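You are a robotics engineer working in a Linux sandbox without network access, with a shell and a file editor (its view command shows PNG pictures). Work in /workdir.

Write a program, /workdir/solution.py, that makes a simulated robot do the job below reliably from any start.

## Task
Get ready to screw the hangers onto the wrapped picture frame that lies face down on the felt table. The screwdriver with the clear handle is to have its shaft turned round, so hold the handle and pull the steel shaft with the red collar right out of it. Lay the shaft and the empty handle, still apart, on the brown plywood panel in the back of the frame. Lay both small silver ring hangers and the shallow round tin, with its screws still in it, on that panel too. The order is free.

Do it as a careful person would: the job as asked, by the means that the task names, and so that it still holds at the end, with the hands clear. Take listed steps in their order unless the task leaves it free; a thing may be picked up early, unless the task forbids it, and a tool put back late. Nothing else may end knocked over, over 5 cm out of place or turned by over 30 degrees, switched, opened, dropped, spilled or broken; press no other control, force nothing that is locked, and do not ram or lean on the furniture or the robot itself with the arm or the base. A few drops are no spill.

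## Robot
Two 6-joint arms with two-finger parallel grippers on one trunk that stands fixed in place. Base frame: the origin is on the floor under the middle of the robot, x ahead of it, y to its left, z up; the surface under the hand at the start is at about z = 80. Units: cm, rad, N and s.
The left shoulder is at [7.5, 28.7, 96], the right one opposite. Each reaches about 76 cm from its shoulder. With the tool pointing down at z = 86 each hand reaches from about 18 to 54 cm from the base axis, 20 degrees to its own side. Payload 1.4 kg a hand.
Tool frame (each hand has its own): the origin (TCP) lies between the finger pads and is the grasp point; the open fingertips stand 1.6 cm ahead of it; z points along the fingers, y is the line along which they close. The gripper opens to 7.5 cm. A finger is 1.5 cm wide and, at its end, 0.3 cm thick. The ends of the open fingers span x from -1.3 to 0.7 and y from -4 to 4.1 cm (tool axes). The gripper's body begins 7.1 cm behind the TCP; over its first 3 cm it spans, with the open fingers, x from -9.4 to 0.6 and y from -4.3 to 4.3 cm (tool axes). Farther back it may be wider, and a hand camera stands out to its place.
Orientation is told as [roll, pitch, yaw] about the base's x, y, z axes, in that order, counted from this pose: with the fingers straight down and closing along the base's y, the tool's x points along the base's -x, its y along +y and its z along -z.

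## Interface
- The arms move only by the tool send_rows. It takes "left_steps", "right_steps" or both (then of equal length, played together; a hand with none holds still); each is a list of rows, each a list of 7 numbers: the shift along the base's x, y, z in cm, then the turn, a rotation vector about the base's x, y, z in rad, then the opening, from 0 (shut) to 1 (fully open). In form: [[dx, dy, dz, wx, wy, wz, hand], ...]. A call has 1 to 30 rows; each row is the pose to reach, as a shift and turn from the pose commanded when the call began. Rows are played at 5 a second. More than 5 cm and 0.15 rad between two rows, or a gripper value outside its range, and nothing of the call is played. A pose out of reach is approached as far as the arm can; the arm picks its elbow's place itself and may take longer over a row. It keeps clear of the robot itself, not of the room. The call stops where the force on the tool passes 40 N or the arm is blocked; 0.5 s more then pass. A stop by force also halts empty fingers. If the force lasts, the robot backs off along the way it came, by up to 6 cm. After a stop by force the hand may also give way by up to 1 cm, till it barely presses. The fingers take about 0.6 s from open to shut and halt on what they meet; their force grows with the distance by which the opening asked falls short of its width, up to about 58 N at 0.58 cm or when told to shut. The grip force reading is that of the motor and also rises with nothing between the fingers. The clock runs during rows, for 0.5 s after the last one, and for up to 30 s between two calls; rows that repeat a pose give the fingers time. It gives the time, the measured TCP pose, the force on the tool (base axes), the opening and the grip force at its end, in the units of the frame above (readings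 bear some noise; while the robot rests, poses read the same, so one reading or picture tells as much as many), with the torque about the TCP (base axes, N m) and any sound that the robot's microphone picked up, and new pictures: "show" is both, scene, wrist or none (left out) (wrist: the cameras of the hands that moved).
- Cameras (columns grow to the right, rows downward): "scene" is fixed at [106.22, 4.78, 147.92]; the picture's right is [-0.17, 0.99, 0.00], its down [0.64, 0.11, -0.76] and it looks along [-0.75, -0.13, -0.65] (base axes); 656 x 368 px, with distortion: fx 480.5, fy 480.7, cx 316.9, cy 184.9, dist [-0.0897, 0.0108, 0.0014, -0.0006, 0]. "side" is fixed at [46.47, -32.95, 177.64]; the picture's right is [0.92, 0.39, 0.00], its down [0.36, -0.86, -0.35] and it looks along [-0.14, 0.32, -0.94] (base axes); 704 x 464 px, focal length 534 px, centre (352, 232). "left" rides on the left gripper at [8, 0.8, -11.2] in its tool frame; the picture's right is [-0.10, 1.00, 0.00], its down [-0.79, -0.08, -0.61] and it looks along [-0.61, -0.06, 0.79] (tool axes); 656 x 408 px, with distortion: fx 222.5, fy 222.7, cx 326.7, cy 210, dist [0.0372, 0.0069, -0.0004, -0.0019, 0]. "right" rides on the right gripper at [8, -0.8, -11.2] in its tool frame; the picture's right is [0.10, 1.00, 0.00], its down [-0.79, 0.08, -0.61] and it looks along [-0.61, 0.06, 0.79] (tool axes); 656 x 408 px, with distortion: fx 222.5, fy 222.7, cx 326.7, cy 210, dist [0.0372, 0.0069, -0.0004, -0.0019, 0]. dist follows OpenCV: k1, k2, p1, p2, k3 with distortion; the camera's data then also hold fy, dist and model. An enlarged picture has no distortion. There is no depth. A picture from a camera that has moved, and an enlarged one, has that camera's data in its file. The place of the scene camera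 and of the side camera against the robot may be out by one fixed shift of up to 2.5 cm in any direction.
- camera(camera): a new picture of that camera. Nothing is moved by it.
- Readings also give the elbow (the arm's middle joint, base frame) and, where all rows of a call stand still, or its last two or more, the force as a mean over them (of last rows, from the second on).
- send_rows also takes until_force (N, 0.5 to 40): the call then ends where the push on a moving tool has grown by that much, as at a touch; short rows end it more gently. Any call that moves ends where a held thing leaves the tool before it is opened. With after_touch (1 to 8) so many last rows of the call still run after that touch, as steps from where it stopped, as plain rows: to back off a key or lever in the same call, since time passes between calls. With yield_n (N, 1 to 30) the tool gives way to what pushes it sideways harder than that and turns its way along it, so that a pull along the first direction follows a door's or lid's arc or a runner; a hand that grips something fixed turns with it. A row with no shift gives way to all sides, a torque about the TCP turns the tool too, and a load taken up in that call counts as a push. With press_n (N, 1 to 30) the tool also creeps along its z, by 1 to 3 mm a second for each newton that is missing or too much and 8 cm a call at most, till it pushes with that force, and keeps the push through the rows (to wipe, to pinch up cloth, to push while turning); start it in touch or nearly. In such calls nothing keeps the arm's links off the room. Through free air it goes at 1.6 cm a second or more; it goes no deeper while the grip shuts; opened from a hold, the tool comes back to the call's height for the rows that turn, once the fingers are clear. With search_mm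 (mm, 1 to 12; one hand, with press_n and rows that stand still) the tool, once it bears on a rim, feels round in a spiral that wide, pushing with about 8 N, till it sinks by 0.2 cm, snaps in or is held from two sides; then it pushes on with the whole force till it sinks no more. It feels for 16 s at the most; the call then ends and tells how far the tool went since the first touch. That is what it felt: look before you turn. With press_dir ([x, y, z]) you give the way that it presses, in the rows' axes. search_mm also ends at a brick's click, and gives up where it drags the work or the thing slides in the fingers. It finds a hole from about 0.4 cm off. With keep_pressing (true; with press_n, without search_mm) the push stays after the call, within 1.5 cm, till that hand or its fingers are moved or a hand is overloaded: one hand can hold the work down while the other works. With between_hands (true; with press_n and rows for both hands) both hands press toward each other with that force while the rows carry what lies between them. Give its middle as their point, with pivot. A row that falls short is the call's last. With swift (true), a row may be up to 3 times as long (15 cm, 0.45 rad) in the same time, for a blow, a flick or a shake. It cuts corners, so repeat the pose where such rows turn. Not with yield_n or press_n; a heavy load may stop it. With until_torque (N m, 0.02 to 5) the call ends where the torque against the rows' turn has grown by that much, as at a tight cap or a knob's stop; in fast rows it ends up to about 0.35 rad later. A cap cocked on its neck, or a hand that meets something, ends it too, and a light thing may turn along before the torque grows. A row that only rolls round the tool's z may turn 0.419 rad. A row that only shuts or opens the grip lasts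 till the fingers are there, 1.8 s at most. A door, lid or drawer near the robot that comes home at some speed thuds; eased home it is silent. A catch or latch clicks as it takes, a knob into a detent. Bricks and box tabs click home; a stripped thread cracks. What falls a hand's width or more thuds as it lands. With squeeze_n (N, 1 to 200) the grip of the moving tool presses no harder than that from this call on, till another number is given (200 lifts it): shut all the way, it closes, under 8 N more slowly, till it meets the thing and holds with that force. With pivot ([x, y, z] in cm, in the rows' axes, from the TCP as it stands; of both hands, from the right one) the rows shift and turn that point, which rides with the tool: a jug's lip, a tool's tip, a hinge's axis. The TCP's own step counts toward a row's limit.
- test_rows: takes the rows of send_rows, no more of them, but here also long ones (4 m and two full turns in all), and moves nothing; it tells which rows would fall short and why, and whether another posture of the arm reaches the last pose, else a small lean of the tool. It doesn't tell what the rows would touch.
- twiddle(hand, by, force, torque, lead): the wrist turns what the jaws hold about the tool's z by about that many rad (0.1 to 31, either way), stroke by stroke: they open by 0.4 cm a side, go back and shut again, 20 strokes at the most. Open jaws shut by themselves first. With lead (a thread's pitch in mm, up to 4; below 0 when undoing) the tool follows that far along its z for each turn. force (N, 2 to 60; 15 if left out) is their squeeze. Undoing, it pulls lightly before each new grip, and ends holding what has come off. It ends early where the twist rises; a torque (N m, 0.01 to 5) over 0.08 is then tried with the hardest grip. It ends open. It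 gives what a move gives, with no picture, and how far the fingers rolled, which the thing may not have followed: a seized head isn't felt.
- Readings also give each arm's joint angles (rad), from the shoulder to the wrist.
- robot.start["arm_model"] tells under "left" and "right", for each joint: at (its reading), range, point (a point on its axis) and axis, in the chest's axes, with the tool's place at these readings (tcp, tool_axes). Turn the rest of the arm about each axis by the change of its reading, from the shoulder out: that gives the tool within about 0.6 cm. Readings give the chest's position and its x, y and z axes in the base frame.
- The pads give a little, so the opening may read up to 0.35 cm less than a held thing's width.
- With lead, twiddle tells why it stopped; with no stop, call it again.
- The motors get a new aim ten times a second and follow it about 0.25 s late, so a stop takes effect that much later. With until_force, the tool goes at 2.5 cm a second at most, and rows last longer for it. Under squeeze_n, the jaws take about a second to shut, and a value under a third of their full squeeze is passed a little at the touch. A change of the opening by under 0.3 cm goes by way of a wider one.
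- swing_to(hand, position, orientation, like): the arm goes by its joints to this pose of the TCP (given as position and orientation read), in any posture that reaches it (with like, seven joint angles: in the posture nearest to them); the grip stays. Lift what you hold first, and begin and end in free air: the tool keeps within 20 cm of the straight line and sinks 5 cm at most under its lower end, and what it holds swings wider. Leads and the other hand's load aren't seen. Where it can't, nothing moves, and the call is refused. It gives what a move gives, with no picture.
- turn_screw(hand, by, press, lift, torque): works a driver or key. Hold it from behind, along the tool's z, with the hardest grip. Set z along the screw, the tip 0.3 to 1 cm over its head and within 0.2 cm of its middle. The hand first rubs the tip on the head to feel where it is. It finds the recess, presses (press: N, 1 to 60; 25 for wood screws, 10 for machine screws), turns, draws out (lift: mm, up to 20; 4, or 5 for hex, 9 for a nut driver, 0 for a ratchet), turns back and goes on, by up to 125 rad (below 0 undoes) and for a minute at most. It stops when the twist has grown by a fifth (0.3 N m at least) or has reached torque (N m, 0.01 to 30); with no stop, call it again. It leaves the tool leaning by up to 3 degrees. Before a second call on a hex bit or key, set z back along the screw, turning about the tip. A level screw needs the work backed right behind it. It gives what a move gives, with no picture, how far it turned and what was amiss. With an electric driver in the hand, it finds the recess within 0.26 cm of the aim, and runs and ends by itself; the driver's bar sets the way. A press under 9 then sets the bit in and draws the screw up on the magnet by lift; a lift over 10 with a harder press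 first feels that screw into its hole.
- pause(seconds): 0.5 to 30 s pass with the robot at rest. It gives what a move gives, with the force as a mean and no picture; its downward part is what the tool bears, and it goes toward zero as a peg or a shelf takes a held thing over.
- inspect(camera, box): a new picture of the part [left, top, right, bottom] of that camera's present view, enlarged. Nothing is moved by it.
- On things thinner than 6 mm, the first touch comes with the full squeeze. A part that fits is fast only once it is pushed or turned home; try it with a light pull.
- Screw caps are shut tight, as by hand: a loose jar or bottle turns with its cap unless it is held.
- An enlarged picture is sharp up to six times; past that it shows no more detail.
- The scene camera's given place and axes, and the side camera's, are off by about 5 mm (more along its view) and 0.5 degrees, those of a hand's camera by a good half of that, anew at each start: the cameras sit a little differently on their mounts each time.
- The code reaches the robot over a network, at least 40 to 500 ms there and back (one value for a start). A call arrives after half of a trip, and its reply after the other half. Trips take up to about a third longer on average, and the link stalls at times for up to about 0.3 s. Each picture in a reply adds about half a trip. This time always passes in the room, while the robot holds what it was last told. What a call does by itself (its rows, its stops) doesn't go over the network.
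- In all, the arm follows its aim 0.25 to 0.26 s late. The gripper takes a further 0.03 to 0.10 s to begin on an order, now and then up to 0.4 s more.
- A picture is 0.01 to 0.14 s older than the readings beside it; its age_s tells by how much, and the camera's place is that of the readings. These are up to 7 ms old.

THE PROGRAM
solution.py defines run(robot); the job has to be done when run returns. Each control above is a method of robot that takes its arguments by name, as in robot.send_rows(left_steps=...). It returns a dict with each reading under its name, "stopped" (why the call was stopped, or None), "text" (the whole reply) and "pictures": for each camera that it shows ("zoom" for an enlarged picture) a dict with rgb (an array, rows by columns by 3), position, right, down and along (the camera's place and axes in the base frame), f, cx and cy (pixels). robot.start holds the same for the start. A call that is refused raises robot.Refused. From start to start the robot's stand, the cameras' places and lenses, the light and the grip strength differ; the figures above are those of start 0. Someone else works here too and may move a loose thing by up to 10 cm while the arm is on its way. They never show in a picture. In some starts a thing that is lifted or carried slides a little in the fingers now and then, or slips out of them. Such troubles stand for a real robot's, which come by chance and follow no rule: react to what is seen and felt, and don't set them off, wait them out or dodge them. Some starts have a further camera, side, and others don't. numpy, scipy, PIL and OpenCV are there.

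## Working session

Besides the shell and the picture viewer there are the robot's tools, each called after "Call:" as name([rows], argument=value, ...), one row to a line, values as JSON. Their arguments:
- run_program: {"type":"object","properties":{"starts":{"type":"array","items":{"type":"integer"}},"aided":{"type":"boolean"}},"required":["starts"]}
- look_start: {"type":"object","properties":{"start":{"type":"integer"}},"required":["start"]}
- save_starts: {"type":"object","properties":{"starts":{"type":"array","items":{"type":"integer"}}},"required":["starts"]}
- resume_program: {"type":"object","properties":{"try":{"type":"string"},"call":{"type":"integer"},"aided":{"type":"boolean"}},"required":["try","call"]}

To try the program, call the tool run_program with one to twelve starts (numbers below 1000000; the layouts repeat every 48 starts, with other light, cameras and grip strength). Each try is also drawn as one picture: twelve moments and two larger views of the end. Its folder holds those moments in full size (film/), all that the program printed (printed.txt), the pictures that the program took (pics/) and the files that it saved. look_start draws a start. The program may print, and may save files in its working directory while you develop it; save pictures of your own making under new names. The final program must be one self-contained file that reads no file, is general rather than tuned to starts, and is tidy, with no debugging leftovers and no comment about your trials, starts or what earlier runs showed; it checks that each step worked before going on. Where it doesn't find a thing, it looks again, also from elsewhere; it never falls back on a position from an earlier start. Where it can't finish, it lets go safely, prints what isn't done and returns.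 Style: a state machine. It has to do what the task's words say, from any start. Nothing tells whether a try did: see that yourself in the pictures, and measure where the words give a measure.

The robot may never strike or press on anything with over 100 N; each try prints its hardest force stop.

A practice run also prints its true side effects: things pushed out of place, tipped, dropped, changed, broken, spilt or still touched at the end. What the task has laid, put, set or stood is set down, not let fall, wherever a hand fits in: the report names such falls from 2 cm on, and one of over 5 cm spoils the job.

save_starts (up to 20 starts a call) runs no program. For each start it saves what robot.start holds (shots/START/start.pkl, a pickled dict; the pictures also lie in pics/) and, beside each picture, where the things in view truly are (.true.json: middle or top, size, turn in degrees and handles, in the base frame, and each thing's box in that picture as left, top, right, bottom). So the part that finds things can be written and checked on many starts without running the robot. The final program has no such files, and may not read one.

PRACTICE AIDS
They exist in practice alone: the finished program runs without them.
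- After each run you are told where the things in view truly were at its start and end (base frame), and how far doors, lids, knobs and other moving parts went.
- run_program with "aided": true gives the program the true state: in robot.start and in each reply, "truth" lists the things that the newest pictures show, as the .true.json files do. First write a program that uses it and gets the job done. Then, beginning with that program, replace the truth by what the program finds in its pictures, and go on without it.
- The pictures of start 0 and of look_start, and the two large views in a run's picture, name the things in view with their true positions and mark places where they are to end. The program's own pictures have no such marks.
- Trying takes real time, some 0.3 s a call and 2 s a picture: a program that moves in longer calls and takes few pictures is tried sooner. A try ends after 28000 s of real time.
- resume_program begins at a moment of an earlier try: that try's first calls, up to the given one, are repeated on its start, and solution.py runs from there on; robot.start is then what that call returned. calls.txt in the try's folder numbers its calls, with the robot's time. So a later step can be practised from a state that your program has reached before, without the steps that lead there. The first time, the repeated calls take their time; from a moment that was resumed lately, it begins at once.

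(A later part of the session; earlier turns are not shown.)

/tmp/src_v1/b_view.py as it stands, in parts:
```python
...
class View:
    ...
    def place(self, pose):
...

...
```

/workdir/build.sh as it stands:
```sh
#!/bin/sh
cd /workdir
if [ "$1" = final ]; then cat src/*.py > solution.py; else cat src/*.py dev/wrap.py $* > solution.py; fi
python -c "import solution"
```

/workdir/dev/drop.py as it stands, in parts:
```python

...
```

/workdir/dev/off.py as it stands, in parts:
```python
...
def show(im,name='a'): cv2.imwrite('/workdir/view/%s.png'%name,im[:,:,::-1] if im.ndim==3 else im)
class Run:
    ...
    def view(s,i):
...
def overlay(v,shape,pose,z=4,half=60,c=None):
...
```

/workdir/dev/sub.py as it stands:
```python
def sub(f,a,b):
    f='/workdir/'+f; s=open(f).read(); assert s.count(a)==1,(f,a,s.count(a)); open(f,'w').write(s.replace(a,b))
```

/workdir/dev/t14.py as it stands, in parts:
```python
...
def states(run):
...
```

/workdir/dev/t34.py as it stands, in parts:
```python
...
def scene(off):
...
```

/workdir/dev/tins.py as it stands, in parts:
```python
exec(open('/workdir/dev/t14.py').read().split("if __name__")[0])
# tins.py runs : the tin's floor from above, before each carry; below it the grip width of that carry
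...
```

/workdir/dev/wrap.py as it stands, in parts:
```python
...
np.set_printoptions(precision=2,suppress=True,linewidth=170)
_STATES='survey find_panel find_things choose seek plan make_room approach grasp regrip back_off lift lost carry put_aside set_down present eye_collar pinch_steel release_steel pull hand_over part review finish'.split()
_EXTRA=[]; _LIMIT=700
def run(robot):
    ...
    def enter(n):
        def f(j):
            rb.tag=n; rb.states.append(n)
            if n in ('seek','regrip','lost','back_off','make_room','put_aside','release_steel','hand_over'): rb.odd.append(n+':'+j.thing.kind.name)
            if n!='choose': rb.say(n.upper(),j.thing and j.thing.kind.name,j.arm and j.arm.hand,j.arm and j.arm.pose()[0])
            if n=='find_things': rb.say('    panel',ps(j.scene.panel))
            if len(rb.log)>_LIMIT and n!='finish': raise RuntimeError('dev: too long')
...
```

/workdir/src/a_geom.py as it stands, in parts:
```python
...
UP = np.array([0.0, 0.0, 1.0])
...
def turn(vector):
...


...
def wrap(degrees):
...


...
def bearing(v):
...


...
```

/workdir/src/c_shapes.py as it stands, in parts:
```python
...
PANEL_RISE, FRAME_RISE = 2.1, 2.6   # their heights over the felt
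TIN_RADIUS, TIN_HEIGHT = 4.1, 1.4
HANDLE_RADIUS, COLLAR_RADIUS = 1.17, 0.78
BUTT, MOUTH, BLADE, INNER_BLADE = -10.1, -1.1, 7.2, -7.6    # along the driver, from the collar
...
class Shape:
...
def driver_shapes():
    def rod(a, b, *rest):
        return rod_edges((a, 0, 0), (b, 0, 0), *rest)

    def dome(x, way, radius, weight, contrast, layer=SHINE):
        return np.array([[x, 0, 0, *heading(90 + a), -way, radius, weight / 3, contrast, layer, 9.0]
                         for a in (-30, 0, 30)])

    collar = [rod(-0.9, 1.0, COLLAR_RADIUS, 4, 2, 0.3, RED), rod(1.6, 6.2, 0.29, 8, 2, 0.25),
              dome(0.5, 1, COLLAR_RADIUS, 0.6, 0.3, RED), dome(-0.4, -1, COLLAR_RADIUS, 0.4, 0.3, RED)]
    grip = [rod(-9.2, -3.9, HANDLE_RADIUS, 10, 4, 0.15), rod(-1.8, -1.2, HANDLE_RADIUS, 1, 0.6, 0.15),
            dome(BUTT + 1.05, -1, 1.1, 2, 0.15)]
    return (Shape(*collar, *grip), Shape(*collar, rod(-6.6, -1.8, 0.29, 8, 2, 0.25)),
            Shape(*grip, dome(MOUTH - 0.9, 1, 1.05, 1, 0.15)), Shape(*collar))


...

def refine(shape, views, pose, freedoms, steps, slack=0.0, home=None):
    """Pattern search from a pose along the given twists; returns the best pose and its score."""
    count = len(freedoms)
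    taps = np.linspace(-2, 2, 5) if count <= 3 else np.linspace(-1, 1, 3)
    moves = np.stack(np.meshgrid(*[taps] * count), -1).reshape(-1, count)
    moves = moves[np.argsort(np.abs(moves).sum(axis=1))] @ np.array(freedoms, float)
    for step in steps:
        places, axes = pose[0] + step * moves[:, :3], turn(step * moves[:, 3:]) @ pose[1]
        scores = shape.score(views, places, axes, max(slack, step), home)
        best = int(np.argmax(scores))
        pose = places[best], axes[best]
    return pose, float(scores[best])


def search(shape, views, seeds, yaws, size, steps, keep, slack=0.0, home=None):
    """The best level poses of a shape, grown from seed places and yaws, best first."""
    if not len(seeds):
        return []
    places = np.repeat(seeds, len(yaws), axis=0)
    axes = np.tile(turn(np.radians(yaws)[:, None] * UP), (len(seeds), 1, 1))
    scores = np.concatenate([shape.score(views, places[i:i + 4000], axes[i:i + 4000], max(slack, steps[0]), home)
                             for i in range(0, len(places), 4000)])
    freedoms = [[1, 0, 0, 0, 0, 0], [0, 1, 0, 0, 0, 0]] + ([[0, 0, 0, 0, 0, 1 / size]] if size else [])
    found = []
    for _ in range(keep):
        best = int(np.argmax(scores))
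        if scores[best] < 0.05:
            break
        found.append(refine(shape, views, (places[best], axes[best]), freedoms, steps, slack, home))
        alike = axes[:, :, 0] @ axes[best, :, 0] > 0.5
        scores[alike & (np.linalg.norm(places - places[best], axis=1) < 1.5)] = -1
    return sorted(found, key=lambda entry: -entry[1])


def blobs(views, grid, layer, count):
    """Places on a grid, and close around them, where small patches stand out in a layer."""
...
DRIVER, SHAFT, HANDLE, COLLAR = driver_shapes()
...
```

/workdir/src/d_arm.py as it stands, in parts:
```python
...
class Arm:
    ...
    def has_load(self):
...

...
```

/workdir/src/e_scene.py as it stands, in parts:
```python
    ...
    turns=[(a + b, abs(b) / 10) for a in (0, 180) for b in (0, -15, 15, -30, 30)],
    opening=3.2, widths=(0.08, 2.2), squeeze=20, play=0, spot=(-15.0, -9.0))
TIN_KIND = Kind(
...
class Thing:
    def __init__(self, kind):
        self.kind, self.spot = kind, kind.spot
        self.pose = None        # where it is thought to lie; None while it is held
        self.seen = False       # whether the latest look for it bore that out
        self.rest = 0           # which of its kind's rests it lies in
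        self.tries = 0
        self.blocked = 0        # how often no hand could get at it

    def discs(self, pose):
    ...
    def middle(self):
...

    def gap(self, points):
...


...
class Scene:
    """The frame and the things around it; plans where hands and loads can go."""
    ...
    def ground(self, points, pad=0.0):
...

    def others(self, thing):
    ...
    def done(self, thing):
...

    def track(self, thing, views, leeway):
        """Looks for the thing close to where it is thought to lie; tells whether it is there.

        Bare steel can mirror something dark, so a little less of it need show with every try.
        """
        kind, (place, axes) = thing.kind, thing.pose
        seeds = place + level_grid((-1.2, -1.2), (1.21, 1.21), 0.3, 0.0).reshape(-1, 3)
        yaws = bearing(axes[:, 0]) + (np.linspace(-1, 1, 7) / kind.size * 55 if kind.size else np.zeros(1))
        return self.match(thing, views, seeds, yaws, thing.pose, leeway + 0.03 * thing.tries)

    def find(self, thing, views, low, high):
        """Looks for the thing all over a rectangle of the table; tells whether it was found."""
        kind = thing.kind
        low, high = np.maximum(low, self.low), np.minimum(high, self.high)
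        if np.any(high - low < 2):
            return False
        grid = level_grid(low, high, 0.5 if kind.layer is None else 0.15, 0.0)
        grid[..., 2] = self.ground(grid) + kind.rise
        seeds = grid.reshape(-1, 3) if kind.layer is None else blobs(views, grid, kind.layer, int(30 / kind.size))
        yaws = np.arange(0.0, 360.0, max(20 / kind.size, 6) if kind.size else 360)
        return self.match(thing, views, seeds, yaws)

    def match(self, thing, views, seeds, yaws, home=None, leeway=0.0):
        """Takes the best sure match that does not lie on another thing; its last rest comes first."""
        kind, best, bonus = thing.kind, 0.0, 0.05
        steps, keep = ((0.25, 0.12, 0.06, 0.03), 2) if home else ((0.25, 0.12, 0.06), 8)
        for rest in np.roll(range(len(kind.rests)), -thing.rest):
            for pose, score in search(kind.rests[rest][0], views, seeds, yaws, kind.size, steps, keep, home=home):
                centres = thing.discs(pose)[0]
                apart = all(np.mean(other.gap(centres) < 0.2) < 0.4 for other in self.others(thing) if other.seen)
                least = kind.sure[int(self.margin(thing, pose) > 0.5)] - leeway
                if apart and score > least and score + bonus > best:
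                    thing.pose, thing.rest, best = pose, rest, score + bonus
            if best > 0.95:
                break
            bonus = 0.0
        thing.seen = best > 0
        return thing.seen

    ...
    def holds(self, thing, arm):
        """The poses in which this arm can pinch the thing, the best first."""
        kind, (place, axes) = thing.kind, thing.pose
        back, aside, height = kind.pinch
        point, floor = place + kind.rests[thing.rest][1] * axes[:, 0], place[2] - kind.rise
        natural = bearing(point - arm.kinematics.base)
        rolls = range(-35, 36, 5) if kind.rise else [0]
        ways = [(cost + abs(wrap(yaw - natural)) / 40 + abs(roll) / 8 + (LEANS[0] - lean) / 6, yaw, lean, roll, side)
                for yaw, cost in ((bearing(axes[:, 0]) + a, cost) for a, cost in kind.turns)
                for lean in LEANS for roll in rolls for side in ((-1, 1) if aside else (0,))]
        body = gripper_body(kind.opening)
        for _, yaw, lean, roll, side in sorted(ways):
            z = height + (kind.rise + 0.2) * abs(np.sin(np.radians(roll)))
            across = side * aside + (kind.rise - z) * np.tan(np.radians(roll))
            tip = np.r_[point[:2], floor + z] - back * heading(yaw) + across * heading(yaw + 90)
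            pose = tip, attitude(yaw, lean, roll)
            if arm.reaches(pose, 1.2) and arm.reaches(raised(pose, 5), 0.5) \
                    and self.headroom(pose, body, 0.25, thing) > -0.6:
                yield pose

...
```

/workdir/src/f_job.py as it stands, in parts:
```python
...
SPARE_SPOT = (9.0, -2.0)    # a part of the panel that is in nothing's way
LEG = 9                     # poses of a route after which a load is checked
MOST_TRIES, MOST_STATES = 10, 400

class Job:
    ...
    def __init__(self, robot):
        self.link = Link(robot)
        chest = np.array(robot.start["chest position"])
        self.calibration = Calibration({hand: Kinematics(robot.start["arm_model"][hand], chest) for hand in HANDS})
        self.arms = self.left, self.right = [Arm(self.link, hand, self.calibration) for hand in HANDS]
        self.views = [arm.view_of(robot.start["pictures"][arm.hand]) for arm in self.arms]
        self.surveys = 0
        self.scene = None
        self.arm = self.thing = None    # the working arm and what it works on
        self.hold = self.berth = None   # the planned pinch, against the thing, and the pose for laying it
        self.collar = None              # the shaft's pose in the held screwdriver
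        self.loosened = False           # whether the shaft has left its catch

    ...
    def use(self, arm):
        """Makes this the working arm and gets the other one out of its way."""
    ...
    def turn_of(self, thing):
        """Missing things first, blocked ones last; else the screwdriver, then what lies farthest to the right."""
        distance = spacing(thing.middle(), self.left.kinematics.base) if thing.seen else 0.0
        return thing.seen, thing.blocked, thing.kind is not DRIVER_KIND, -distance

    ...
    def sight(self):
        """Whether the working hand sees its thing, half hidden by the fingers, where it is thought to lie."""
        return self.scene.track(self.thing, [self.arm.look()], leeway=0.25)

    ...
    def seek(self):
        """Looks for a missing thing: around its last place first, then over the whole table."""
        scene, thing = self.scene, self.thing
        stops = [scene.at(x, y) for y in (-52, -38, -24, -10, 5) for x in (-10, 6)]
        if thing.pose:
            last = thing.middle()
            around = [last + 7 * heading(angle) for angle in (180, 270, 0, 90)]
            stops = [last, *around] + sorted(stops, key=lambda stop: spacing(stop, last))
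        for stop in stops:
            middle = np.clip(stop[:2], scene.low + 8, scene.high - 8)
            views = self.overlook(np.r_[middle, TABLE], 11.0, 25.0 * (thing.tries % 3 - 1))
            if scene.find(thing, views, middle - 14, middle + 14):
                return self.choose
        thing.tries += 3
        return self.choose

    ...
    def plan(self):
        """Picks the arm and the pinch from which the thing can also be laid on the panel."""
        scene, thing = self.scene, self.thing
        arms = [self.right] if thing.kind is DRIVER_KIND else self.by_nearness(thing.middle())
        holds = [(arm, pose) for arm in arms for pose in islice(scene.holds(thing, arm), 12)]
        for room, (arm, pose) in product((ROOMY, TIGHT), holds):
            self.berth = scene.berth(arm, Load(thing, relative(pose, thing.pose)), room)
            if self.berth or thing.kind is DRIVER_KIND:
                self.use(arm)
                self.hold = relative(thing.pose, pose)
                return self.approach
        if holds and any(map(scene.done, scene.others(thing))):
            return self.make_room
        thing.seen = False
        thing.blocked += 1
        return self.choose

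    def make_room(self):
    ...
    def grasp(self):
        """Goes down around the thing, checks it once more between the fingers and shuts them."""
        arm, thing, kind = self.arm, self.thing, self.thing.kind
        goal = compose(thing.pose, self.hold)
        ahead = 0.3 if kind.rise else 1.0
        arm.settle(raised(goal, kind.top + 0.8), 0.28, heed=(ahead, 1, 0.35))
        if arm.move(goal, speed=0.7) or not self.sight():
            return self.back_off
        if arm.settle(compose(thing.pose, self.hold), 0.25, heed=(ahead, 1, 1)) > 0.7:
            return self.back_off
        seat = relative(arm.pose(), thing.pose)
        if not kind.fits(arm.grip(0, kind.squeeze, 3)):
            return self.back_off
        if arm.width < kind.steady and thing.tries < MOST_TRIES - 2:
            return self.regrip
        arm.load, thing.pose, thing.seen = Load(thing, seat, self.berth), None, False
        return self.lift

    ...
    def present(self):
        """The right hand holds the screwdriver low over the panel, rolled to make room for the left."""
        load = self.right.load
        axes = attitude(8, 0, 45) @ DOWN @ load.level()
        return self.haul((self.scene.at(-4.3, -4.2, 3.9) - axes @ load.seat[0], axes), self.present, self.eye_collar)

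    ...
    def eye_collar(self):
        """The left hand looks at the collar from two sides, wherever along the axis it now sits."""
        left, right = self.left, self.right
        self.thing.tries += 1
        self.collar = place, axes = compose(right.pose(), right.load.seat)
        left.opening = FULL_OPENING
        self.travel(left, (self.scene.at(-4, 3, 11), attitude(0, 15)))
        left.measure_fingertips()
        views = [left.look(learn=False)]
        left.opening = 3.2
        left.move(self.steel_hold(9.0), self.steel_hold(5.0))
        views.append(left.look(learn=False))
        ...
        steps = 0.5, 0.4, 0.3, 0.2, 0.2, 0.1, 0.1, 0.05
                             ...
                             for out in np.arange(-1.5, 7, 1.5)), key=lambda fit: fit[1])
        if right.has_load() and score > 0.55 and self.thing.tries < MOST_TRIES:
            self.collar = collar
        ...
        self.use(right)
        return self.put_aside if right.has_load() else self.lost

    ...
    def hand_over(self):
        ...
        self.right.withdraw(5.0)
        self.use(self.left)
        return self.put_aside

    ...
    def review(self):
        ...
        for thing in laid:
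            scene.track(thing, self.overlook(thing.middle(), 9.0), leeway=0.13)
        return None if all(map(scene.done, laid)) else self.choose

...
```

```bash
cd /workdir && for r in 020_start16 020_start39 020_start40; do echo == $r; sed 's/  */ /g' runs/$r/trace.txt | grep "^[A-Z]\|SEE\|FIT\|STOP\|!!" | sed -n '/^LOST screw/,/^PULL/p' | cut -c1-125 | head -42; done
```

```text
== 020_start16
LOST screwdriver right [ 55.78 -11.68 84.35]
BACK_OFF screwdriver right [ 55.78 -11.68 84.35]
SEEK screwdriver right [ 55.48 -14.06 89.23]
 SEE screwdriver True rest 0 0.90/0@[57.28 -4.51 81.15] y80 0.66/0@[66.72 5.58 83.75] y-85 0.2s
PLAN screwdriver right [53.77 -7.41 91.84]
APPROACH screwdriver right [53.77 -7.41 91.84]
 SEE screwdriver True rest 0 0.61/0@[56.83 -3.67 81.15] y83 0.52/0@[56.65 -5.14 81.15] y83 0.0s
GRASP screwdriver right [ 56.2 -10.96 84.39]
 SEE screwdriver True rest 0 0.47/0@[56.86 -3.32 81.15] y82 0.38/0@[55.57 -4.93 81.15] y86 0.0s
LIFT screwdriver right [ 55.96 -10.47 80.16]
 FIT 0.19 [-0. 0.03 -0.25] deg [-1.95 0.25 0.04]
 FIT 0.25 [ 0. -0.12 0.93] deg [ 7.31 -0.92 -0.15]
PRESENT screwdriver right [ 55.55 -10.49 81.65]
 FIT 0.14 [-0. 0.02 -0.04] deg [-0.23 0.2 0.12]
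 FIT 0.23 [ 0.08 -0.31 0.66] deg [ 4.1 -3.44 -2.06]
PRESENT screwdriver right [47.51 2.06 84.15]
 FIT 0.24 [-0. -0.17 0.19] deg [ 0.33 -1.44 -1.29]
 FIT 0.32 [-0.01 -0.49 0.54] deg [ 0.96 -4.21 -3.77]
PRESENT screwdriver right [39.3 15.07 84.93]
 FIT 0.27 [-0.01 -0.18 0.18] deg [ 0.2 -1.37 -1.39]
 FIT 0.32 [-0.02 -0.41 0.4 ] deg [ 0.46 -3.14 -3.2 ]
EYE_COLLAR screwdriver right [38.41 16.96 85.51]
 FIT 0.52 [-0.21 -1.06 0.38] deg [ 0.14 -0.48 -3.88]
 FIT 0.16 [0.42 0.23 0.6 ] deg [-0.51 3.35 -4.71]
 FIT 0.16 [-0.84 -0.12 0.49] deg [ 0.35 -0.95 -6.08]
 FIT 0.24 [ 0.63 -0.2 0.57] deg [ 0.21 -1.49 -4.23]
 FIT 0.24 [-0.81 -0.36 0.6 ] deg [ 0.13 -0.82 -2.87]
 FIT 0.08 [ 0.99 0.49 -0.21] deg [-0.64 4.87 -3.53]
PUT_ASIDE screwdriver right [38.34 16.92 85.39]
SET_DOWN screwdriver right [38.34 16.92 85.39]
 SEE screwdriver True rest 0 0.87/0@[46.21 18.25 83.25] y5 0.84/0@[45.75 18.1 83.25] y4 0.0s
PLAN screwdriver right [36.18 13.87 85.23]
APPROACH screwdriver right [36.18 13.87 85.23]
 SEE screwdriver True rest 0 0.87/0@[46.12 18.13 83.25] y0 0.45/0@[46.82 17.02 83.25] y-9 0.0s
GRASP screwdriver right [39.53 17.93 87.01]
 SEE screwdriver True rest 0 0.73/0@[46.3 18.13 83.25] y-0 0.67/0@[44.92 18.01 83.25] y-1 0.0s
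LIFT screwdriver right [39.71 18.62 82.65]
 FIT 0.44 [ 0.02 0.04 -0.23] deg [0.02 1.94 0.32]
 FIT 0.42 [ 0.02 0.04 -0.24] deg [0.02 2.02 0.33]
PRESENT screwdriver right [39.47 18.14 83.87]
 FIT 0.33 [-0. 0.14 -0.14] deg [-0.14 1.16 1.14]
 FIT 0.04 [ 0.03 -1.02 1.04] deg [ 1.05 -8.73 -8.57]
== 020_start39
LOST screwdriver right [49.98 -5.8 84.62]
BACK_OFF screwdriver right [49.98 -5.8 84.62]
SEEK screwdriver right [49.09 -8.75 88.65]
 SEE screwdriver True rest 0 0.74/0@[57.06 -4.15 81.15] y52 0.69/0@[56.56 -4.28 81.15] y-122 0.2s
PLAN screwdriver right [50.8 -2.64 94.37]
APPROACH screwdriver right [50.8 -2.64 94.37]
 SEE screwdriver True rest 0 0.66/0@[58.17 -2.12 81.15] y53 0.55/0@[56.65 -4.16 81.15] y54 0.0s
PLAN screwdriver right [52.91 -9.03 84.39]
APPROACH screwdriver right [52.91 -9.03 84.39]
 SEE screwdriver True rest 0 0.77/0@[58.08 -2.24 81.15] y53 0.70/0@[57.83 -2.49 81.15] y54 0.0s
GRASP screwdriver right [54.21 -7.37 84.19]
 SEE screwdriver True rest 0 0.36/0@[57.3 -2.3 81.15] y64 0.34/0@[58.62 -3.11 81.15] y54 0.0s
LIFT screwdriver right [54.5 -8.33 80.2 ]
 FIT -0.12 [ 0.01 0.03 -0.23] deg [-1.76 0.87 0.05]
 FIT 0.35 [-0.03 -0.11 0.91] deg [ 6.98 -3.43 -0.18]
PRESENT screwdriver right [54.03 -8.7 81.17]
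 FIT 0.20 [ 0.01 -0.09 0.17] deg [ 0.75 -1.25 -0.74]
 FIT 0.27 [ 0.03 -0.33 0.58] deg [ 2.63 -4.38 -2.6 ]
PRESENT screwdriver right [45.17 4.02 84.5 ]
 FIT 0.43 [-0.01 -0.16 0.16] deg [ 0.18 -1.41 -1.36]
 FIT 0.42 [-0.01 -0.13 0.14] deg [ 0.15 -1.17 -1.13]
EYE_COLLAR screwdriver right [39.48 12.47 85. ]
 FIT 0.16 [-0.06 0.03 0.18] deg [-0.34 2.91 -5.46]
 FIT 0.15 [-1.09 -0.13 0.14] deg [-0.3 2.22 -6.12]
 FIT 0.16 [-0.12 -0.29 0.43] deg [ 0.64 -5.74 -1.91]
 FIT 0.15 [-1.51 -0.43 0.46] deg [ 0.02 2.55 -8.49]
 FIT 0.09 [1.58 1.46 0.8 ] deg [-0.57 5.91 1.4 ]
 FIT 0.12 [1.69 1. 0.35] deg [-1.11 8.73 0.84]
PUT_ASIDE screwdriver right [39.44 12.47 85.02]
SET_DOWN screwdriver right [39.44 12.47 85.02]
 SEE screwdriver True rest 0 0.76/0@[45.5 14.44 83.25] y12 0.49/0@[46.92 14.51 83.25] y6 0.0s
PLAN screwdriver right [37.47 9.65 85.41]
APPROACH screwdriver right [37.47 9.65 85.41]
 SEE screwdriver True rest 0 0.81/0@[45.15 14.38 83.25] y10 0.75/0@[45.48 14.49 83.25] y10 0.0s
GRASP screwdriver right [38.92 12.7 85.95]
 SEE screwdriver True rest 0 0.72/0@[45.45 14.41 83.25] y10 0.66/0@[44.04 14.08 83.25] y9 0.0s
LIFT screwdriver right [38.92 13.36 82.22]
 FIT 0.47 [ 0.03 0. -0.19] deg [-0.3 1.61 -0.03]
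 FIT 0.46 [ 0.03 0. -0.19] deg [-0.3 1.61 -0.03]
PRESENT screwdriver right [38.58 12.86 83.13]
 FIT 0.53 [ 0.01 0.15 -0.18] deg [-0.19 1.5 1.25]
 FIT 0.51 [ 0.01 0.19 -0.22] deg [-0.24 1.88 1.56]
== 020_start40
LOST screwdriver right [ 55.47 -15.11 84.75]
BACK_OFF screwdriver right [ 55.47 -15.11 84.75]
SEEK screwdriver right [ 55.19 -17.59 89.15]
 SEE screwdriver True rest 0 0.96/0@[56.71 -8.14 81.15] y82 0.65/0@[56.33 -8.26 81.15] y-91 0.2s
PLAN screwdriver right [ 53.24 -10.66 91.95]
APPROACH screwdriver right [ 53.24 -10.66 91.95]
 SEE screwdriver True rest 0 0.64/0@[56.2 -6.99 81.15] y85 0.57/0@[56.08 -8.52 81.15] y86 0.0s
PLAN screwdriver right [ 55.74 -14.52 84.1 ]
APPROACH screwdriver right [ 55.74 -14.52 84.1 ]
 SEE screwdriver True rest 0 0.77/0@[56.14 -6.64 81.15] y86 0.40/0@[55.61 -7.39 81.15] y90 0.0s
GRASP screwdriver right [ 55.76 -13.88 84.15]
 SEE screwdriver True rest 0 0.48/0@[56.05 -6.83 81.15] y86 0.26/0@[57.1 -5.57 81.15] y84 0.0s
LIFT screwdriver right [ 55.49 -13.46 80.04]
 FIT 0.08 [ 0. -0.01 0.08] deg [ 0.65 -0.04 -0.01]
 FIT 0.24 [ 0.01 -0.15 0.95] deg [ 8.17 -0.51 -0.15]
PRESENT screwdriver right [ 55.21 -13.49 81.25]
 #54 r t 105.1 n 19 [54.6, -10.41, 86.83] F [-7.3, -0.6, -0.6] w 0.01 44.2 STOP stopped in row 7 (right hand): the held thing
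LOST screwdriver right [ 53.69 -10.63 84.79]
BACK_OFF screwdriver right [ 53.69 -10.63 84.79]
SEEK screwdriver right [ 53.33 -13.49 88.28]
 SEE screwdriver True rest 0 0.87/0@[56.08 -8.04 81.15] y85 0.65/0@[55.7 -8.36 81.15] y-89 0.2s
PLAN screwdriver right [52.54 -6.79 91.65]
APPROACH screwdriver right [52.54 -6.79 91.65]
 SEE screwdriver True rest 0 0.64/0@[55.48 -7.26 81.15] y87 0.58/0@[55.4 -8.6 81.15] y88 0.0s
GRASP screwdriver right [ 55.48 -14.55 84.09]
 SEE screwdriver True rest 0 0.51/0@[55.45 -6.82 81.15] y88 0.50/0@[55.42 -8.43 81.15] y88 0.0s
LIFT screwdriver right [ 55.4 -13.35 80.23]
 FIT 0.23 [ 0. -0.03 0.23] deg [ 1.96 -0.07 -0.03]
 FIT 0.45 [ 0.01 -0.1 0.66] deg [ 5.72 -0.21 -0.09]
PRESENT screwdriver right [ 54.98 -13.35 81.69]
 FIT 0.41 [ 0.01 -0.08 0.13] deg [ 0.94 -0.75 -0.52]
 FIT 0.41 [ 0.01 -0.07 0.13] deg [ 0.88 -0.7 -0.49]
PRESENT screwdriver right [46.79 -0.55 84.27]
 FIT 0.52 [ 0.01 0.08 -0.08] deg [-0.09 0.7 0.68]
 FIT 0.52 [ 0.01 0.07 -0.07] deg [-0.08 0.58 0.57]
PRESENT screwdriver right [38.67 12.76 85.17]
 FIT 0.54 [0. 0. 0.] deg [0. 0. 0.]
 FIT 0.54 [0. 0. 0.] deg [-0. 0. 0.]
EYE_COLLAR screwdriver right [38.93 12.95 85.43]
 FIT 0.83 [-0.5 -0.42 0.14] deg [ 0.83 -6.36 2.03]
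 FIT 0.81 [-1.77 -0.74 -0.01] deg [ 0.79 -6.37 2.7 ]
 FIT 0.17 [-0.84 0.63 0.1 ] deg [ 0.32 -2.68 1.01]
```

```bash
cd /workdir && cp -r src src_bak_2200 && python - <<'E'
exec(open('dev/sub.py').read())
C,S,J='src/c_shapes.py','src/e_scene.py','src/f_job.py'
sub(C,"HANDLE_RADIUS, COLLAR_RADIUS = 1.17, 0.78","HANDLE_RADIUS, COLLAR_RADIUS, STEEL_RADIUS = 1.17, 0.78, 0.29")
sub(C,"rod(1.6, 6.2, 0.29, 8, 2, 0.25)","rod(1.6, 6.2, STEEL_RADIUS, 8, 2, 0.25)")
sub(C,"rod(-6.6, -1.8, 0.29, 8, 2, 0.25)","rod(-6.6, -1.8, STEEL_RADIUS, 8, 2, 0.25)")
sub(C,'''def refine(shape, views, pose, freedoms, steps, slack=0.0, home=None):
    """Pattern search from a pose along the given twists; returns the best pose and its score."""
''','''def refine(shape, views, pose, freedoms, steps, slack=0.0, home=None, seat=None):
    """Pattern search from a pose along the given twists; returns the best pose and its score.

    A seat is a function that sets the tried poses down on the ground.
    """
''')
sub(C,'''        scores = shape.score(views, places, axes, max(slack, step), home)
        best =''','''        if seat:
            places, axes = seat(places, axes)
        scores = shape.score(views, places, axes, max(slack, step), home)
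        best =''')
sub(C,'''def search(shape, views, seeds, yaws, size, steps, keep, slack=0.0, home=None):
    """The best level poses''','''def search(shape, views, seeds, yaws, size, steps, keep, slack=0.0, home=None, seat=None):
    """The best lying poses''')
sub(C,'''(len(seeds), 1, 1))
''','''(len(seeds), 1, 1))
    if seat:
        places, axes = seat(places, axes)
''')
sub(C,"freedoms, steps, slack, home))","freedoms, steps, slack, home, seat))")

sub(S,'''        self.tries = 0
        self.blocked = 0        # how often no hand could get at it
''','''        self.tries = 0
        self.misses = 0         # how often it was not seen where it was expected
''')
sub(S,'''    def track(self, thing, views, leeway):''','''    def propped(self, kind, places, axes):
        """Poses of a rod, set down: where it lies across the frame's edge, it leans on that."""
        x, radii = np.array(kind.discs).T
        girth = np.where(radii > 1, kind.rise, np.where(np.abs(x) < 1, COLLAR_RADIUS, STEEL_RADIUS))
        balance = np.average(x, weights=radii**2)
        level = turn(np.arctan2(axes[:, 1, :1], axes[:, 0, :1]) * UP)
        supports = self.ground(places[:, None] + x[:, None] * level[:, None, :, 0]) + girth
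        slopes = np.linspace(-0.3, 0.3, 25)
        heights = np.max(supports[:, None] - slopes[:, None] * x, axis=2)
        best = np.argmin(heights + balance * slopes + 0.3 * np.abs(slopes), axis=1)
        places = np.c_[places[:, :2], heights[np.arange(len(best)), best]]
        return places, level @ turn(np.outer(slopes[best], [0, -1, 0]))

    def track(self, thing, views, leeway):''')
sub(S,"so a little less of it need show with every try.","so a little less of it need show after every miss.")
sub(S,'''        return self.match(thing, views, seeds, yaws, thing.pose, leeway + 0.03 * thing.tries)
''','''        if not self.match(thing, views, seeds, yaws, thing.pose, leeway + 0.06 * min(thing.misses, 3)):
            thing.misses += 1
        return thing.seen
''')
sub(S,'''        for rest in np.roll(range(len(kind.rests)), -thing.rest):
            for pose, score in search(kind.rests[rest][0], views, seeds, yaws, kind.size, steps, keep, home=home):
''','''        seat = partial(self.propped, kind) if kind.rise else None
        for rest in np.roll(range(len(kind.rests)), -thing.rest):
            for pose, score in search(kind.rests[rest][0], views, seeds, yaws, kind.size, steps, keep, 0.0, home, seat):
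''')
sub(S,"        point, floor = place + kind.rests[thing.rest][1] * axes[:, 0], place[2] - kind.rise\n","        point = place + kind.rests[thing.rest][1] * axes[:, 0]\n        floor = point[2] - kind.rise\n")
sub(S,"widths=(0.08, 2.2)","widths=(0.2, 2.2)")

sub(J,"leeway=0.25","leeway=0.27")
sub(J,"leeway=0.13","leeway=0.15")
sub(J,"MOST_TRIES, MOST_STATES = 10, 400","MOST_TRIES = 20             # looks for one thing and attempts at it\nMOST_PINCHES = 4            # attempts at the steel while the handle stays in one grip\nMOST_STATES = 600")
sub(J,'''        """Missing things first, blocked ones last; else the screwdriver, then what lies farthest to the right."""
''','''        """Missing things come first, then the screwdriver, then what the left arm can least help with."""
''')
sub(J,"thing.seen, thing.blocked, thing.kind","thing.seen, thing.kind")
sub(J,"        thing.tries += 3\n","        thing.tries += 6\n")
sub(J,'''        if holds and any(map(scene.done, scene.others(thing))):
            return self.make_room
        thing.seen = False
        thing.blocked += 1
        return self.choose
''','''        return self.make_room if holds and any(map(scene.done, scene.others(thing))) else self.clear_way

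    def clear_way(self):
        """No hand can get at the thing: its nearest neighbour goes first, and it is looked at anew."""
        self.thing.seen, middle = False, self.thing.middle()
        near = [other for other in self.scene.others(self.thing) if other.seen and other.gap(middle) < 6]
        if not near:
            return self.choose
        self.thing = min(near, key=lambda other: other.gap(middle))
        if self.scene.done(self.thing):
            self.thing.spot = SPARE_SPOT
        return self.plan
''')
sub(J,"thing.tries < MOST_TRIES - 2","thing.tries < MOST_TRIES - 8")
sub(J,"        self.loosened = False ","        self.pinches = 0\n        self.loosened = False ")
sub(J,"        load = self.right.load\n        axes =","        load, self.pinches = self.right.load, 0\n        axes =")
sub(J,"        left, right = self.left, self.right\n        self.thing.tries += 1\n","        left, right = self.left, self.right\n        self.pinches += 1\n")
sub(J,"score > 0.55 and self.thing.tries < MOST_TRIES","score > 0.55 and self.pinches <= MOST_PINCHES")
sub(J,"return self.put_aside if right.has_load() else self.lost","return self.carry if right.has_load() else self.lost")
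sub(J,"        self.use(self.left)\n        return self.put_aside","        self.use(self.left)\n        return self.carry")
sub('dev/wrap.py',"plan make_room approach","plan clear_way make_room approach")
sub('dev/wrap.py',"'back_off','make_room'","'back_off','clear_way','make_room'")
E
sed -n 1,40p src/a_geom.py; cat dev/t14.py | head -50
```

```text
from dataclasses import dataclass
from itertools import islice, product

import cv2
import numpy as np
from scipy.optimize import least_squares
from scipy.spatial import cKDTree
from scipy.spatial.transform import Rotation

HANDS = ("left", "right")
UP = np.array([0.0, 0.0, 1.0])
DOWN = np.diag([-1.0, 1.0, -1.0])
TABLE = 80.0    # the felt's height in the map; the calibration ties the arms to it
TIP = np.array([0.7, 0.0, 1.6])    # between the fingertips' corners on the camera's side, tool frame
TIP_THICKNESS = 0.4


# ---------------------------------------------------------------- geometry

def turn(vector):
    return Rotation.from_rotvec(vector).as_matrix()


def turn_vector(matrix):
    return Rotation.from_matrix(matrix).as_rotvec()


def unit(v):
    return v / np.linalg.norm(v)


def wrap(degrees):
    return (degrees + 180.0) % 360.0 - 180.0


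def heading(yaw):
    return np.array([np.cos(np.radians(yaw)), np.sin(np.radians(yaw)), 0.0])


def bearing(v):
exec(open('/workdir/dev/off.py').read())
import re
def states(run):
    out=[];cur=None
    for l in open('/workdir/runs/%s/trace.txt'%run):
        if l[0].isupper(): cur=[l.strip(),[],[]]; out.append(cur)
        elif cur:
            cur[2].append(l.strip())
            if 'camera' in l: cur[1].append(int(l.split()[0][1:]))
    return out
if __name__=='__main__':
  for run in sys.argv[1:]:
    R=Run(run); S=states(run)
    for k,(s,pics,ls) in enumerate(S):
        if re.match('LIFT (first|second|tin)',s) and pics:
            v=R.view(pics[0]); nm,seat=v.load[:2]; kind=TIN_KIND if nm=='tin' else HANGER_KIND
            A=attitude(0,32); rel=relative((A@seat[0],A@seat[1]),(np.zeros(3),A))[0] if nm!='tin' else -(A@seat[0])
            fits=[l.split('FIT')[1] for l in ls if 'FIT' in l]
            print(run[-2:],nm[:5],'TIP in thing',rel,'tip',v.tip,'w',R.log[pics[0]-2][1]['right_grip_width'],fits[0][:5],re.sub(' +',' ',fits[-1][:5]+fits[-1].split('deg')[1]))
```

```bash
cd /workdir && sed -i 's/^from itertools import islice, product/from functools import partial\nfrom itertools import islice, product/' src/a_geom.py && ./build.sh dev/drop.py && cat dev/off.py | head -40 && cat > dev/lean.py <<'E'
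exec(open('/workdir/dev/t14.py').read().split("if __name__")[0])
import time
# lean.py runs : finds and tracks a dropped screwdriver again, offline
_s=search; got=[]
def search(*a,**k):
    r=_s(*a,**k); got[:]=r; return r
for run in sys.argv[1:]:
    R=Run(run); S=states(run); sc=Scene(R.panel); th=sc.things[0]; print(run); on=False
    for s,pics,ls in S:
        if 'screwdriver' not in s or not pics: continue
        old=[re.search(r'(\S+/0@\[.*?\] y\S+)',l)[1] for l in ls if 'SEE' in l and '/0@' in l]
        t=time.time()
        if s.startswith('SEEK'):
            on=True; v=R.view(pics[-1]); c=v.pose[0][:2]+[3,0]; ok=sc.find(th,[v],c-14,c+14)
        elif on and s.startswith(('APPROACH','GRASP')): ok=sc.track(th,[R.view(pics[0])],.27)
        else: on=False; continue
        p=got[0][0]
        print(' ',s[:5],ok,'%.2f'%got[0][1],p[0].round(2),'y%.0f p%.1f'%(bearing(p[1][:,0]),np.degrees(np.arcsin(p[1][2,0]))),'%.1fs'%(time.time()-t),' old',re.sub(' +',' ',old[-1]))
E
python dev/lean.py 019_start16 019_start17 020_start16 020_start18 020_start19 020_start39 020_start40 020_start12
```

```text
import pickle,sys,glob,time,json
for f in sorted(glob.glob('/workdir/src/*.py')): exec(compile(open(f).read(),f,'exec'))
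np.set_printoptions(precision=2,suppress=True,linewidth=170)
def load(path):
    st,log=pickle.load(open(path,'rb'))
    K={h:Kinematics(st['arm_model'][h],np.array(st['chest position'])) for h in HANDS}
    return st,log,K
def mk(r,h,key=None): return View(r['pictures'][key or h],h,read_pose(r,h),r[h+'_grip_width'])
def mosaic(views,low,high,step,z,med=True):
    g=level_grid(low,high,step,z); acc=np.zeros(g.shape); W=np.zeros(g.shape[:2])+1e-12
    for v in views:
        im,ok=v.sample(v.rgb,g); w=ok/np.maximum(v.grain(g),.01)**4; acc+=im*w[...,None]; W+=w
    return (acc/W[...,None]).astype(np.uint8)
def show(im,name='a'): cv2.imwrite('/workdir/view/%s.png'%name,im[:,:,::-1] if im.ndim==3 else im)
class Run:
    def __init__(s,name):
        s.st,s.log,s.K=load('/workdir/runs/%s/log.pkl'%name); s.placed,s.panel=pickle.load(open('/workdir/runs/%s/placed.pkl'%name,'rb'))[:2]
    def view(s,i):
        last=s.st
        for t,r in s.log[:i]:
            if 'left_position' in r: last=r
        r=s.log[i-1][1]; h=r['args']['camera']
        v=View(r['pictures'][list(r['pictures'])[-1]],h,read_pose(last,h),last[h+'_grip_width']); v.place(s.placed[i][0]); v.tip=s.placed[i][1]; v.load=s.placed[i][2]
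        v.hp=(v.pose[0]+v.pose[1]@v.tip,v.pose[1]); return v
def lay(p,yaw): return np.array(p,float),turn(np.radians(yaw)*UP)
def overlay(v,shape,pose,z=4,half=60,c=None):
    T=shape.table; P=pose[0]+T[:,:3]@pose[1].T; W=T[:,3:6]@pose[1].T
    fl=np.cross(W,P-v.eye); fl*=(T[:,6]/(np.linalg.norm(fl,axis=1)+1e-9))[:,None]
    U=v.project(P+fl*T[:,7:8]); c=U.mean(0).astype(int) if c is None else np.array(c)
    im=cv2.copyMakeBorder(v.rgb,300,300,300,300,0)[300+c[1]-half:300+c[1]+half,300+c[0]-half:300+c[0]+half]
    im=cv2.resize(im,None,fx=z,fy=z,interpolation=cv2.INTER_CUBIC)
    for u in U: cv2.circle(im,tuple(int(a) for a in (u-c+half+.5)*z),1,(0,255,0),-1)
    return im
019_start16
  SEEK  True 0.98 [56.76 -7.65 81.15] y89 p0.0 0.3s  old 0.98/0@[56.74 -7.66 81.15] y89
  APPRO True 0.88 [56.76 -7.74 81.15] y89 p0.0 0.0s  old 0.88/0@[56.77 -7.75 81.15] y89
  GRASP True 0.75 [56.76 -7.68 81.15] y88 p0.0 0.0s  old 0.74/0@[56.74 -7.66 81.15] y88
019_start17
  SEEK  True 0.97 [55.8  -6.65 82.35] y78 p7.2 0.3s  old 0.95/0@[56.46 -6.02 81.15] y75
  SEEK  True 0.96 [55.73 -6.87 82.35] y79 p7.2 0.3s  old 0.87/0@[56.63 -6.29 81.15] y74
  SEEK  True 0.96 [55.69 -6.97 82.35] y79 p7.2 0.3s  old 0.89/0@[56.55 -7.11 81.15] y73
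  APPRO True 0.88 [55.72 -6.97 82.35] y78 p7.2 0.0s  old 0.54/0@[55.71 -6.65 81.15] y79
  GRASP True 0.69 [55.75 -6.67 82.35] y79 p7.2 0.0s  old 0.54/0@[55.55 -6.61 81.15] y79
020_start16
  SEEK  True 0.96 [56.61 -5.15 82.29] y83 p7.2 0.2s  old 0.90/0@[57.28 -4.51 81.15] y80
  APPRO True 0.86 [56.65 -5.22 82.29] y83 p7.2 0.0s  old 0.61/0@[56.83 -3.67 81.15] y83
  GRASP True 0.69 [56.65 -5.1  82.29] y82 p7.2 0.0s  old 0.47/0@[56.86 -3.32 81.15] y82
020_start18
  SEEK  True 0.94 [55.79 -1.48 82.52] y72 p8.6 0.2s  old 0.85/0@[56.75 -0.21 81.15] y68
  APPRO True 0.87 [55.79 -1.39 82.52] y72 p8.6 0.0s  old 0.60/0@[56.27 0.21 81.15] y72
  GRASP True 0.75 [55.85 -1.3  82.52] y72 p8.6 0.0s  old 0.57/0@[56.18 0.7 81.15] y73
020_start19
  SEEK  True 0.90 [55.55 -6.11 82.29] y79 p7.2 0.3s  old 0.94/0@[56.29 -5.37 81.15] y76
  SEEK  False 0.67 [55.68 -5.54 82.35] y79 p7.2 0.2s  old 0.88/0@[56.2 -6.34 81.15] y75
  APPRO True 0.89 [55.52 -6.14 82.29] y79 p7.2 0.0s  old 0.59/0@[55.51 -6.1 81.15] y79
  GRASP True 0.78 [55.52 -6.14 82.29] y79 p7.2 0.0s  old 0.57/0@[55.36 -6.1 81.15] y80
  SEEK  True 0.97 [49.15  6.68 83.25] y0 p0.0 0.3s  old 0.97/0@[49.15 6.65 83.25] y0
  APPRO True 0.88 [49.15  6.62 83.25] y-0 p0.0 0.0s  old 0.88/0@[49.18 6.62 83.25] y-0
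  GRASP True 0.77 [49.21  6.56 83.25] y-1 p0.0 0.0s  old 0.77/0@[49.24 6.56 83.25] y-1
  SEEK  True 0.97 [48.41  6.51 83.25] y0 p0.0 0.2s  old 0.97/0@[48.42 6.5 83.25] y0
  APPRO True 0.86 [48.41  6.45 83.25] y-1 p0.0 0.0s  old 0.86/0@[48.42 6.44 83.25] y-0
  GRASP True 0.79 [48.47  6.39 83.38] y-1 p0.0 0.0s  old 0.77/0@[48.63 6.38 83.25] y-1
020_start39
  SEEK  False 0.67 [56.13 -4.89 82.52] y53 p8.6 0.3s  old 0.74/0@[57.06 -4.15 81.15] y52Traceback (most recent call last):
  File "/workdir/dev/lean.py", line 15, in <module>
    elif on and s.startswith(('APPROACH','GRASP')): ok=sc.track(th,[R.view(pics[0])],.27)
                                                       ~~~~~~~~^^^^^^^^^^^^^^^^^^^^^^^^^^
  File "/workdir/src/e_scene.py", line 189, in track
    kind, (place, axes) = thing.kind, thing.pose
          ^^^^^^^^^^^^^
TypeError: cannot unpack non-iterable NoneType object
```

```bash
cd /workdir && python - <<'E'
exec(open('dev/sub.py').read())
S='src/e_scene.py'
sub(S,'''        seeds = grid.reshape(-1, 3) if kind.layer is None else blobs(views, grid, kind.layer, int(30 / kind.size))
''','''        seeds = grid.reshape(-1, 3)
        if kind.layer is not None:
            lifts = (0.0, FRAME_RISE / 2) if kind.rise else (0.0,)
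            seeds = np.vstack([blobs(views, grid + lift * UP, kind.layer, int(30 / kind.size)) for lift in lifts])
''')
E
python dev/lean.py 019_start17 020_start19 020_start39 020_start40 020_start12
```

```text
019_start17
  SEEK  True 0.97 [55.8  -6.65 82.35] y78 p7.2 0.7s  old 0.95/0@[56.46 -6.02 81.15] y75
  SEEK  True 0.96 [55.69 -6.85 82.35] y79 p7.2 0.7s  old 0.87/0@[56.63 -6.29 81.15] y74
  SEEK  True 0.96 [55.67 -6.99 82.35] y79 p7.2 0.6s  old 0.89/0@[56.55 -7.11 81.15] y73
  APPRO True 0.88 [55.7  -6.99 82.35] y78 p7.2 0.0s  old 0.54/0@[55.71 -6.65 81.15] y79
  GRASP True 0.69 [55.73 -6.72 82.35] y79 p7.2 0.0s  old 0.54/0@[55.55 -6.61 81.15] y79
020_start19
  SEEK  True 0.90 [55.55 -6.11 82.29] y79 p7.2 0.6s  old 0.94/0@[56.29 -5.37 81.15] y76
  SEEK  True 0.96 [55.51 -6.3  82.29] y79 p7.2 0.5s  old 0.88/0@[56.2 -6.34 81.15] y75
  APPRO True 0.88 [55.51 -6.3  82.29] y79 p7.2 0.0s  old 0.59/0@[55.51 -6.1 81.15] y79
  GRASP True 0.77 [55.51 -6.25 82.29] y79 p7.2 0.0s  old 0.57/0@[55.36 -6.1 81.15] y80
  SEEK  True 0.97 [49.15  6.68 83.25] y0 p0.0 0.5s  old 0.97/0@[49.15 6.65 83.25] y0
  APPRO True 0.88 [49.15  6.62 83.25] y-0 p0.0 0.0s  old 0.88/0@[49.18 6.62 83.25] y-0
  GRASP True 0.77 [49.21  6.56 83.25] y-1 p0.0 0.0s  old 0.77/0@[49.24 6.56 83.25] y-1
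  SEEK  True 0.97 [48.41  6.48 83.25] y0 p0.0 0.5s  old 0.97/0@[48.42 6.5 83.25] y0
  APPRO True 0.87 [48.42  6.45 83.25] y-0 p0.0 0.0s  old 0.86/0@[48.42 6.44 83.25] y-0
  GRASP True 0.79 [48.48  6.39 83.38] y-1 p0.0 0.0s  old 0.77/0@[48.63 6.38 83.25] y-1
020_start39
  SEEK  False 0.67 [56.13 -4.89 82.52] y53 p8.6 0.4s  old 0.74/0@[57.06 -4.15 81.15] y52Traceback (most recent call last):
  File "/workdir/dev/lean.py", line 15, in <module>
    elif on and s.startswith(('APPROACH','GRASP')): ok=sc.track(th,[R.view(pics[0])],.27)
                                                       ~~~~~~~~^^^^^^^^^^^^^^^^^^^^^^^^^^
  File "/workdir/src/e_scene.py", line 189, in track
    kind, (place, axes) = thing.kind, thing.pose
          ^^^^^^^^^^^^^
TypeError: cannot unpack non-iterable NoneType object
```

```bash
cd /workdir && sed -i "s/elif on and s.startswith/elif on and th.pose and s.startswith/" dev/lean.py && python dev/lean.py 020_start40 020_start12; python - <<'E'
import sys
exec(open('/workdir/dev/t14.py').read().split("if __name__")[0])
run='020_start39'; R=Run(run); S=states(run); ims=[]
k=[i for i,s in enumerate(S) if s[0].startswith('SEEK screw')][0]
p=(np.array([56.13,-4.89,82.52]),turn(np.radians(53)*UP)@turn([0,-.15,0]))
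for s in S[k:k+6]:
    if s[1]: ims.append(overlay(R.view(s[1][0]),DRIVER,p,z=2,half=110))
show(np.hstack(ims[:3]))
E
```

```text
020_start40
  SEEK  True 0.97 [56.   -8.57 82.29] y86 p7.2 0.7s  old 0.96/0@[56.71 -8.14 81.15] y82
  APPRO True 0.92 [56.03 -8.54 82.29] y86 p7.2 0.1s  old 0.64/0@[56.2 -6.99 81.15] y85
  APPRO True 0.93 [56.07 -8.55 82.29] y85 p7.2 0.0s  old 0.77/0@[56.14 -6.64 81.15] y86
  GRASP True 0.82 [56.1  -8.52 82.29] y85 p7.2 0.0s  old 0.48/0@[56.05 -6.83 81.15] y86
  SEEK  True 0.84 [55.4  -8.63 82.29] y89 p7.2 0.7s  old 0.87/0@[56.08 -8.04 81.15] y85
  APPRO True 0.93 [55.42 -8.61 82.29] y88 p7.2 0.1s  old 0.64/0@[55.48 -7.26 81.15] y87
  GRASP True 0.83 [55.45 -8.49 82.29] y88 p7.2 0.1s  old 0.51/0@[55.45 -6.82 81.15] y88
020_start12
  SEEK  True 0.96 [50.5  -4.97 82.59] y61 p8.6 0.8s  old 0.95/0@[51.19 -4.16 81.15] y60
  APPRO True 0.90 [50.47 -4.97 82.59] y61 p8.6 0.0s  old 0.55/0@[51.07 -3.86 81.15] y61
  GRASP True 0.73 [50.5  -4.91 82.59] y61 p8.6 0.0s  old 0.48/0@[51.51 -4.72 81.15] y60
```

View /workdir/view/a.png

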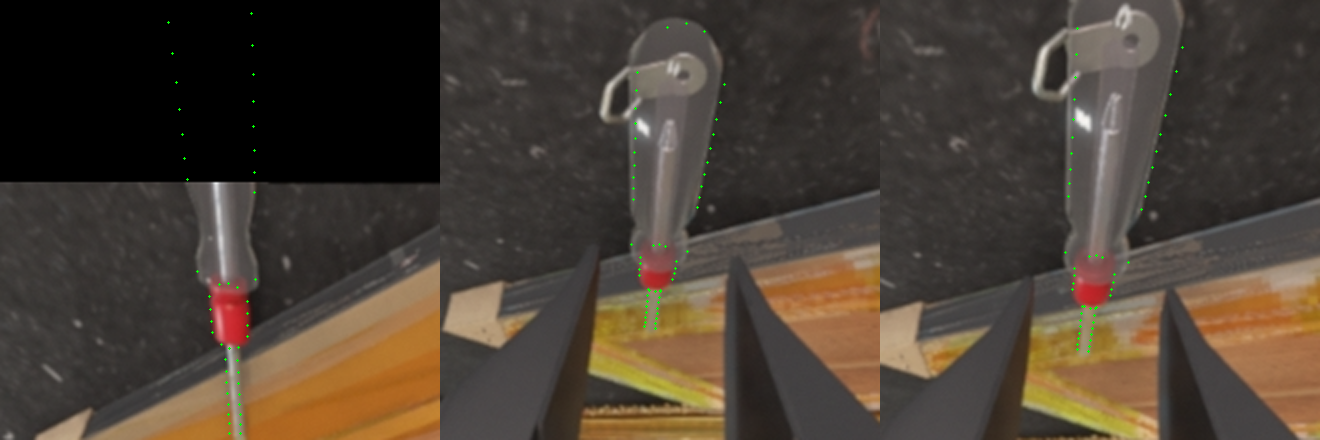

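```bash
cd /workdir && ./build.sh dev/drop.py
```

```text
(no output)
```

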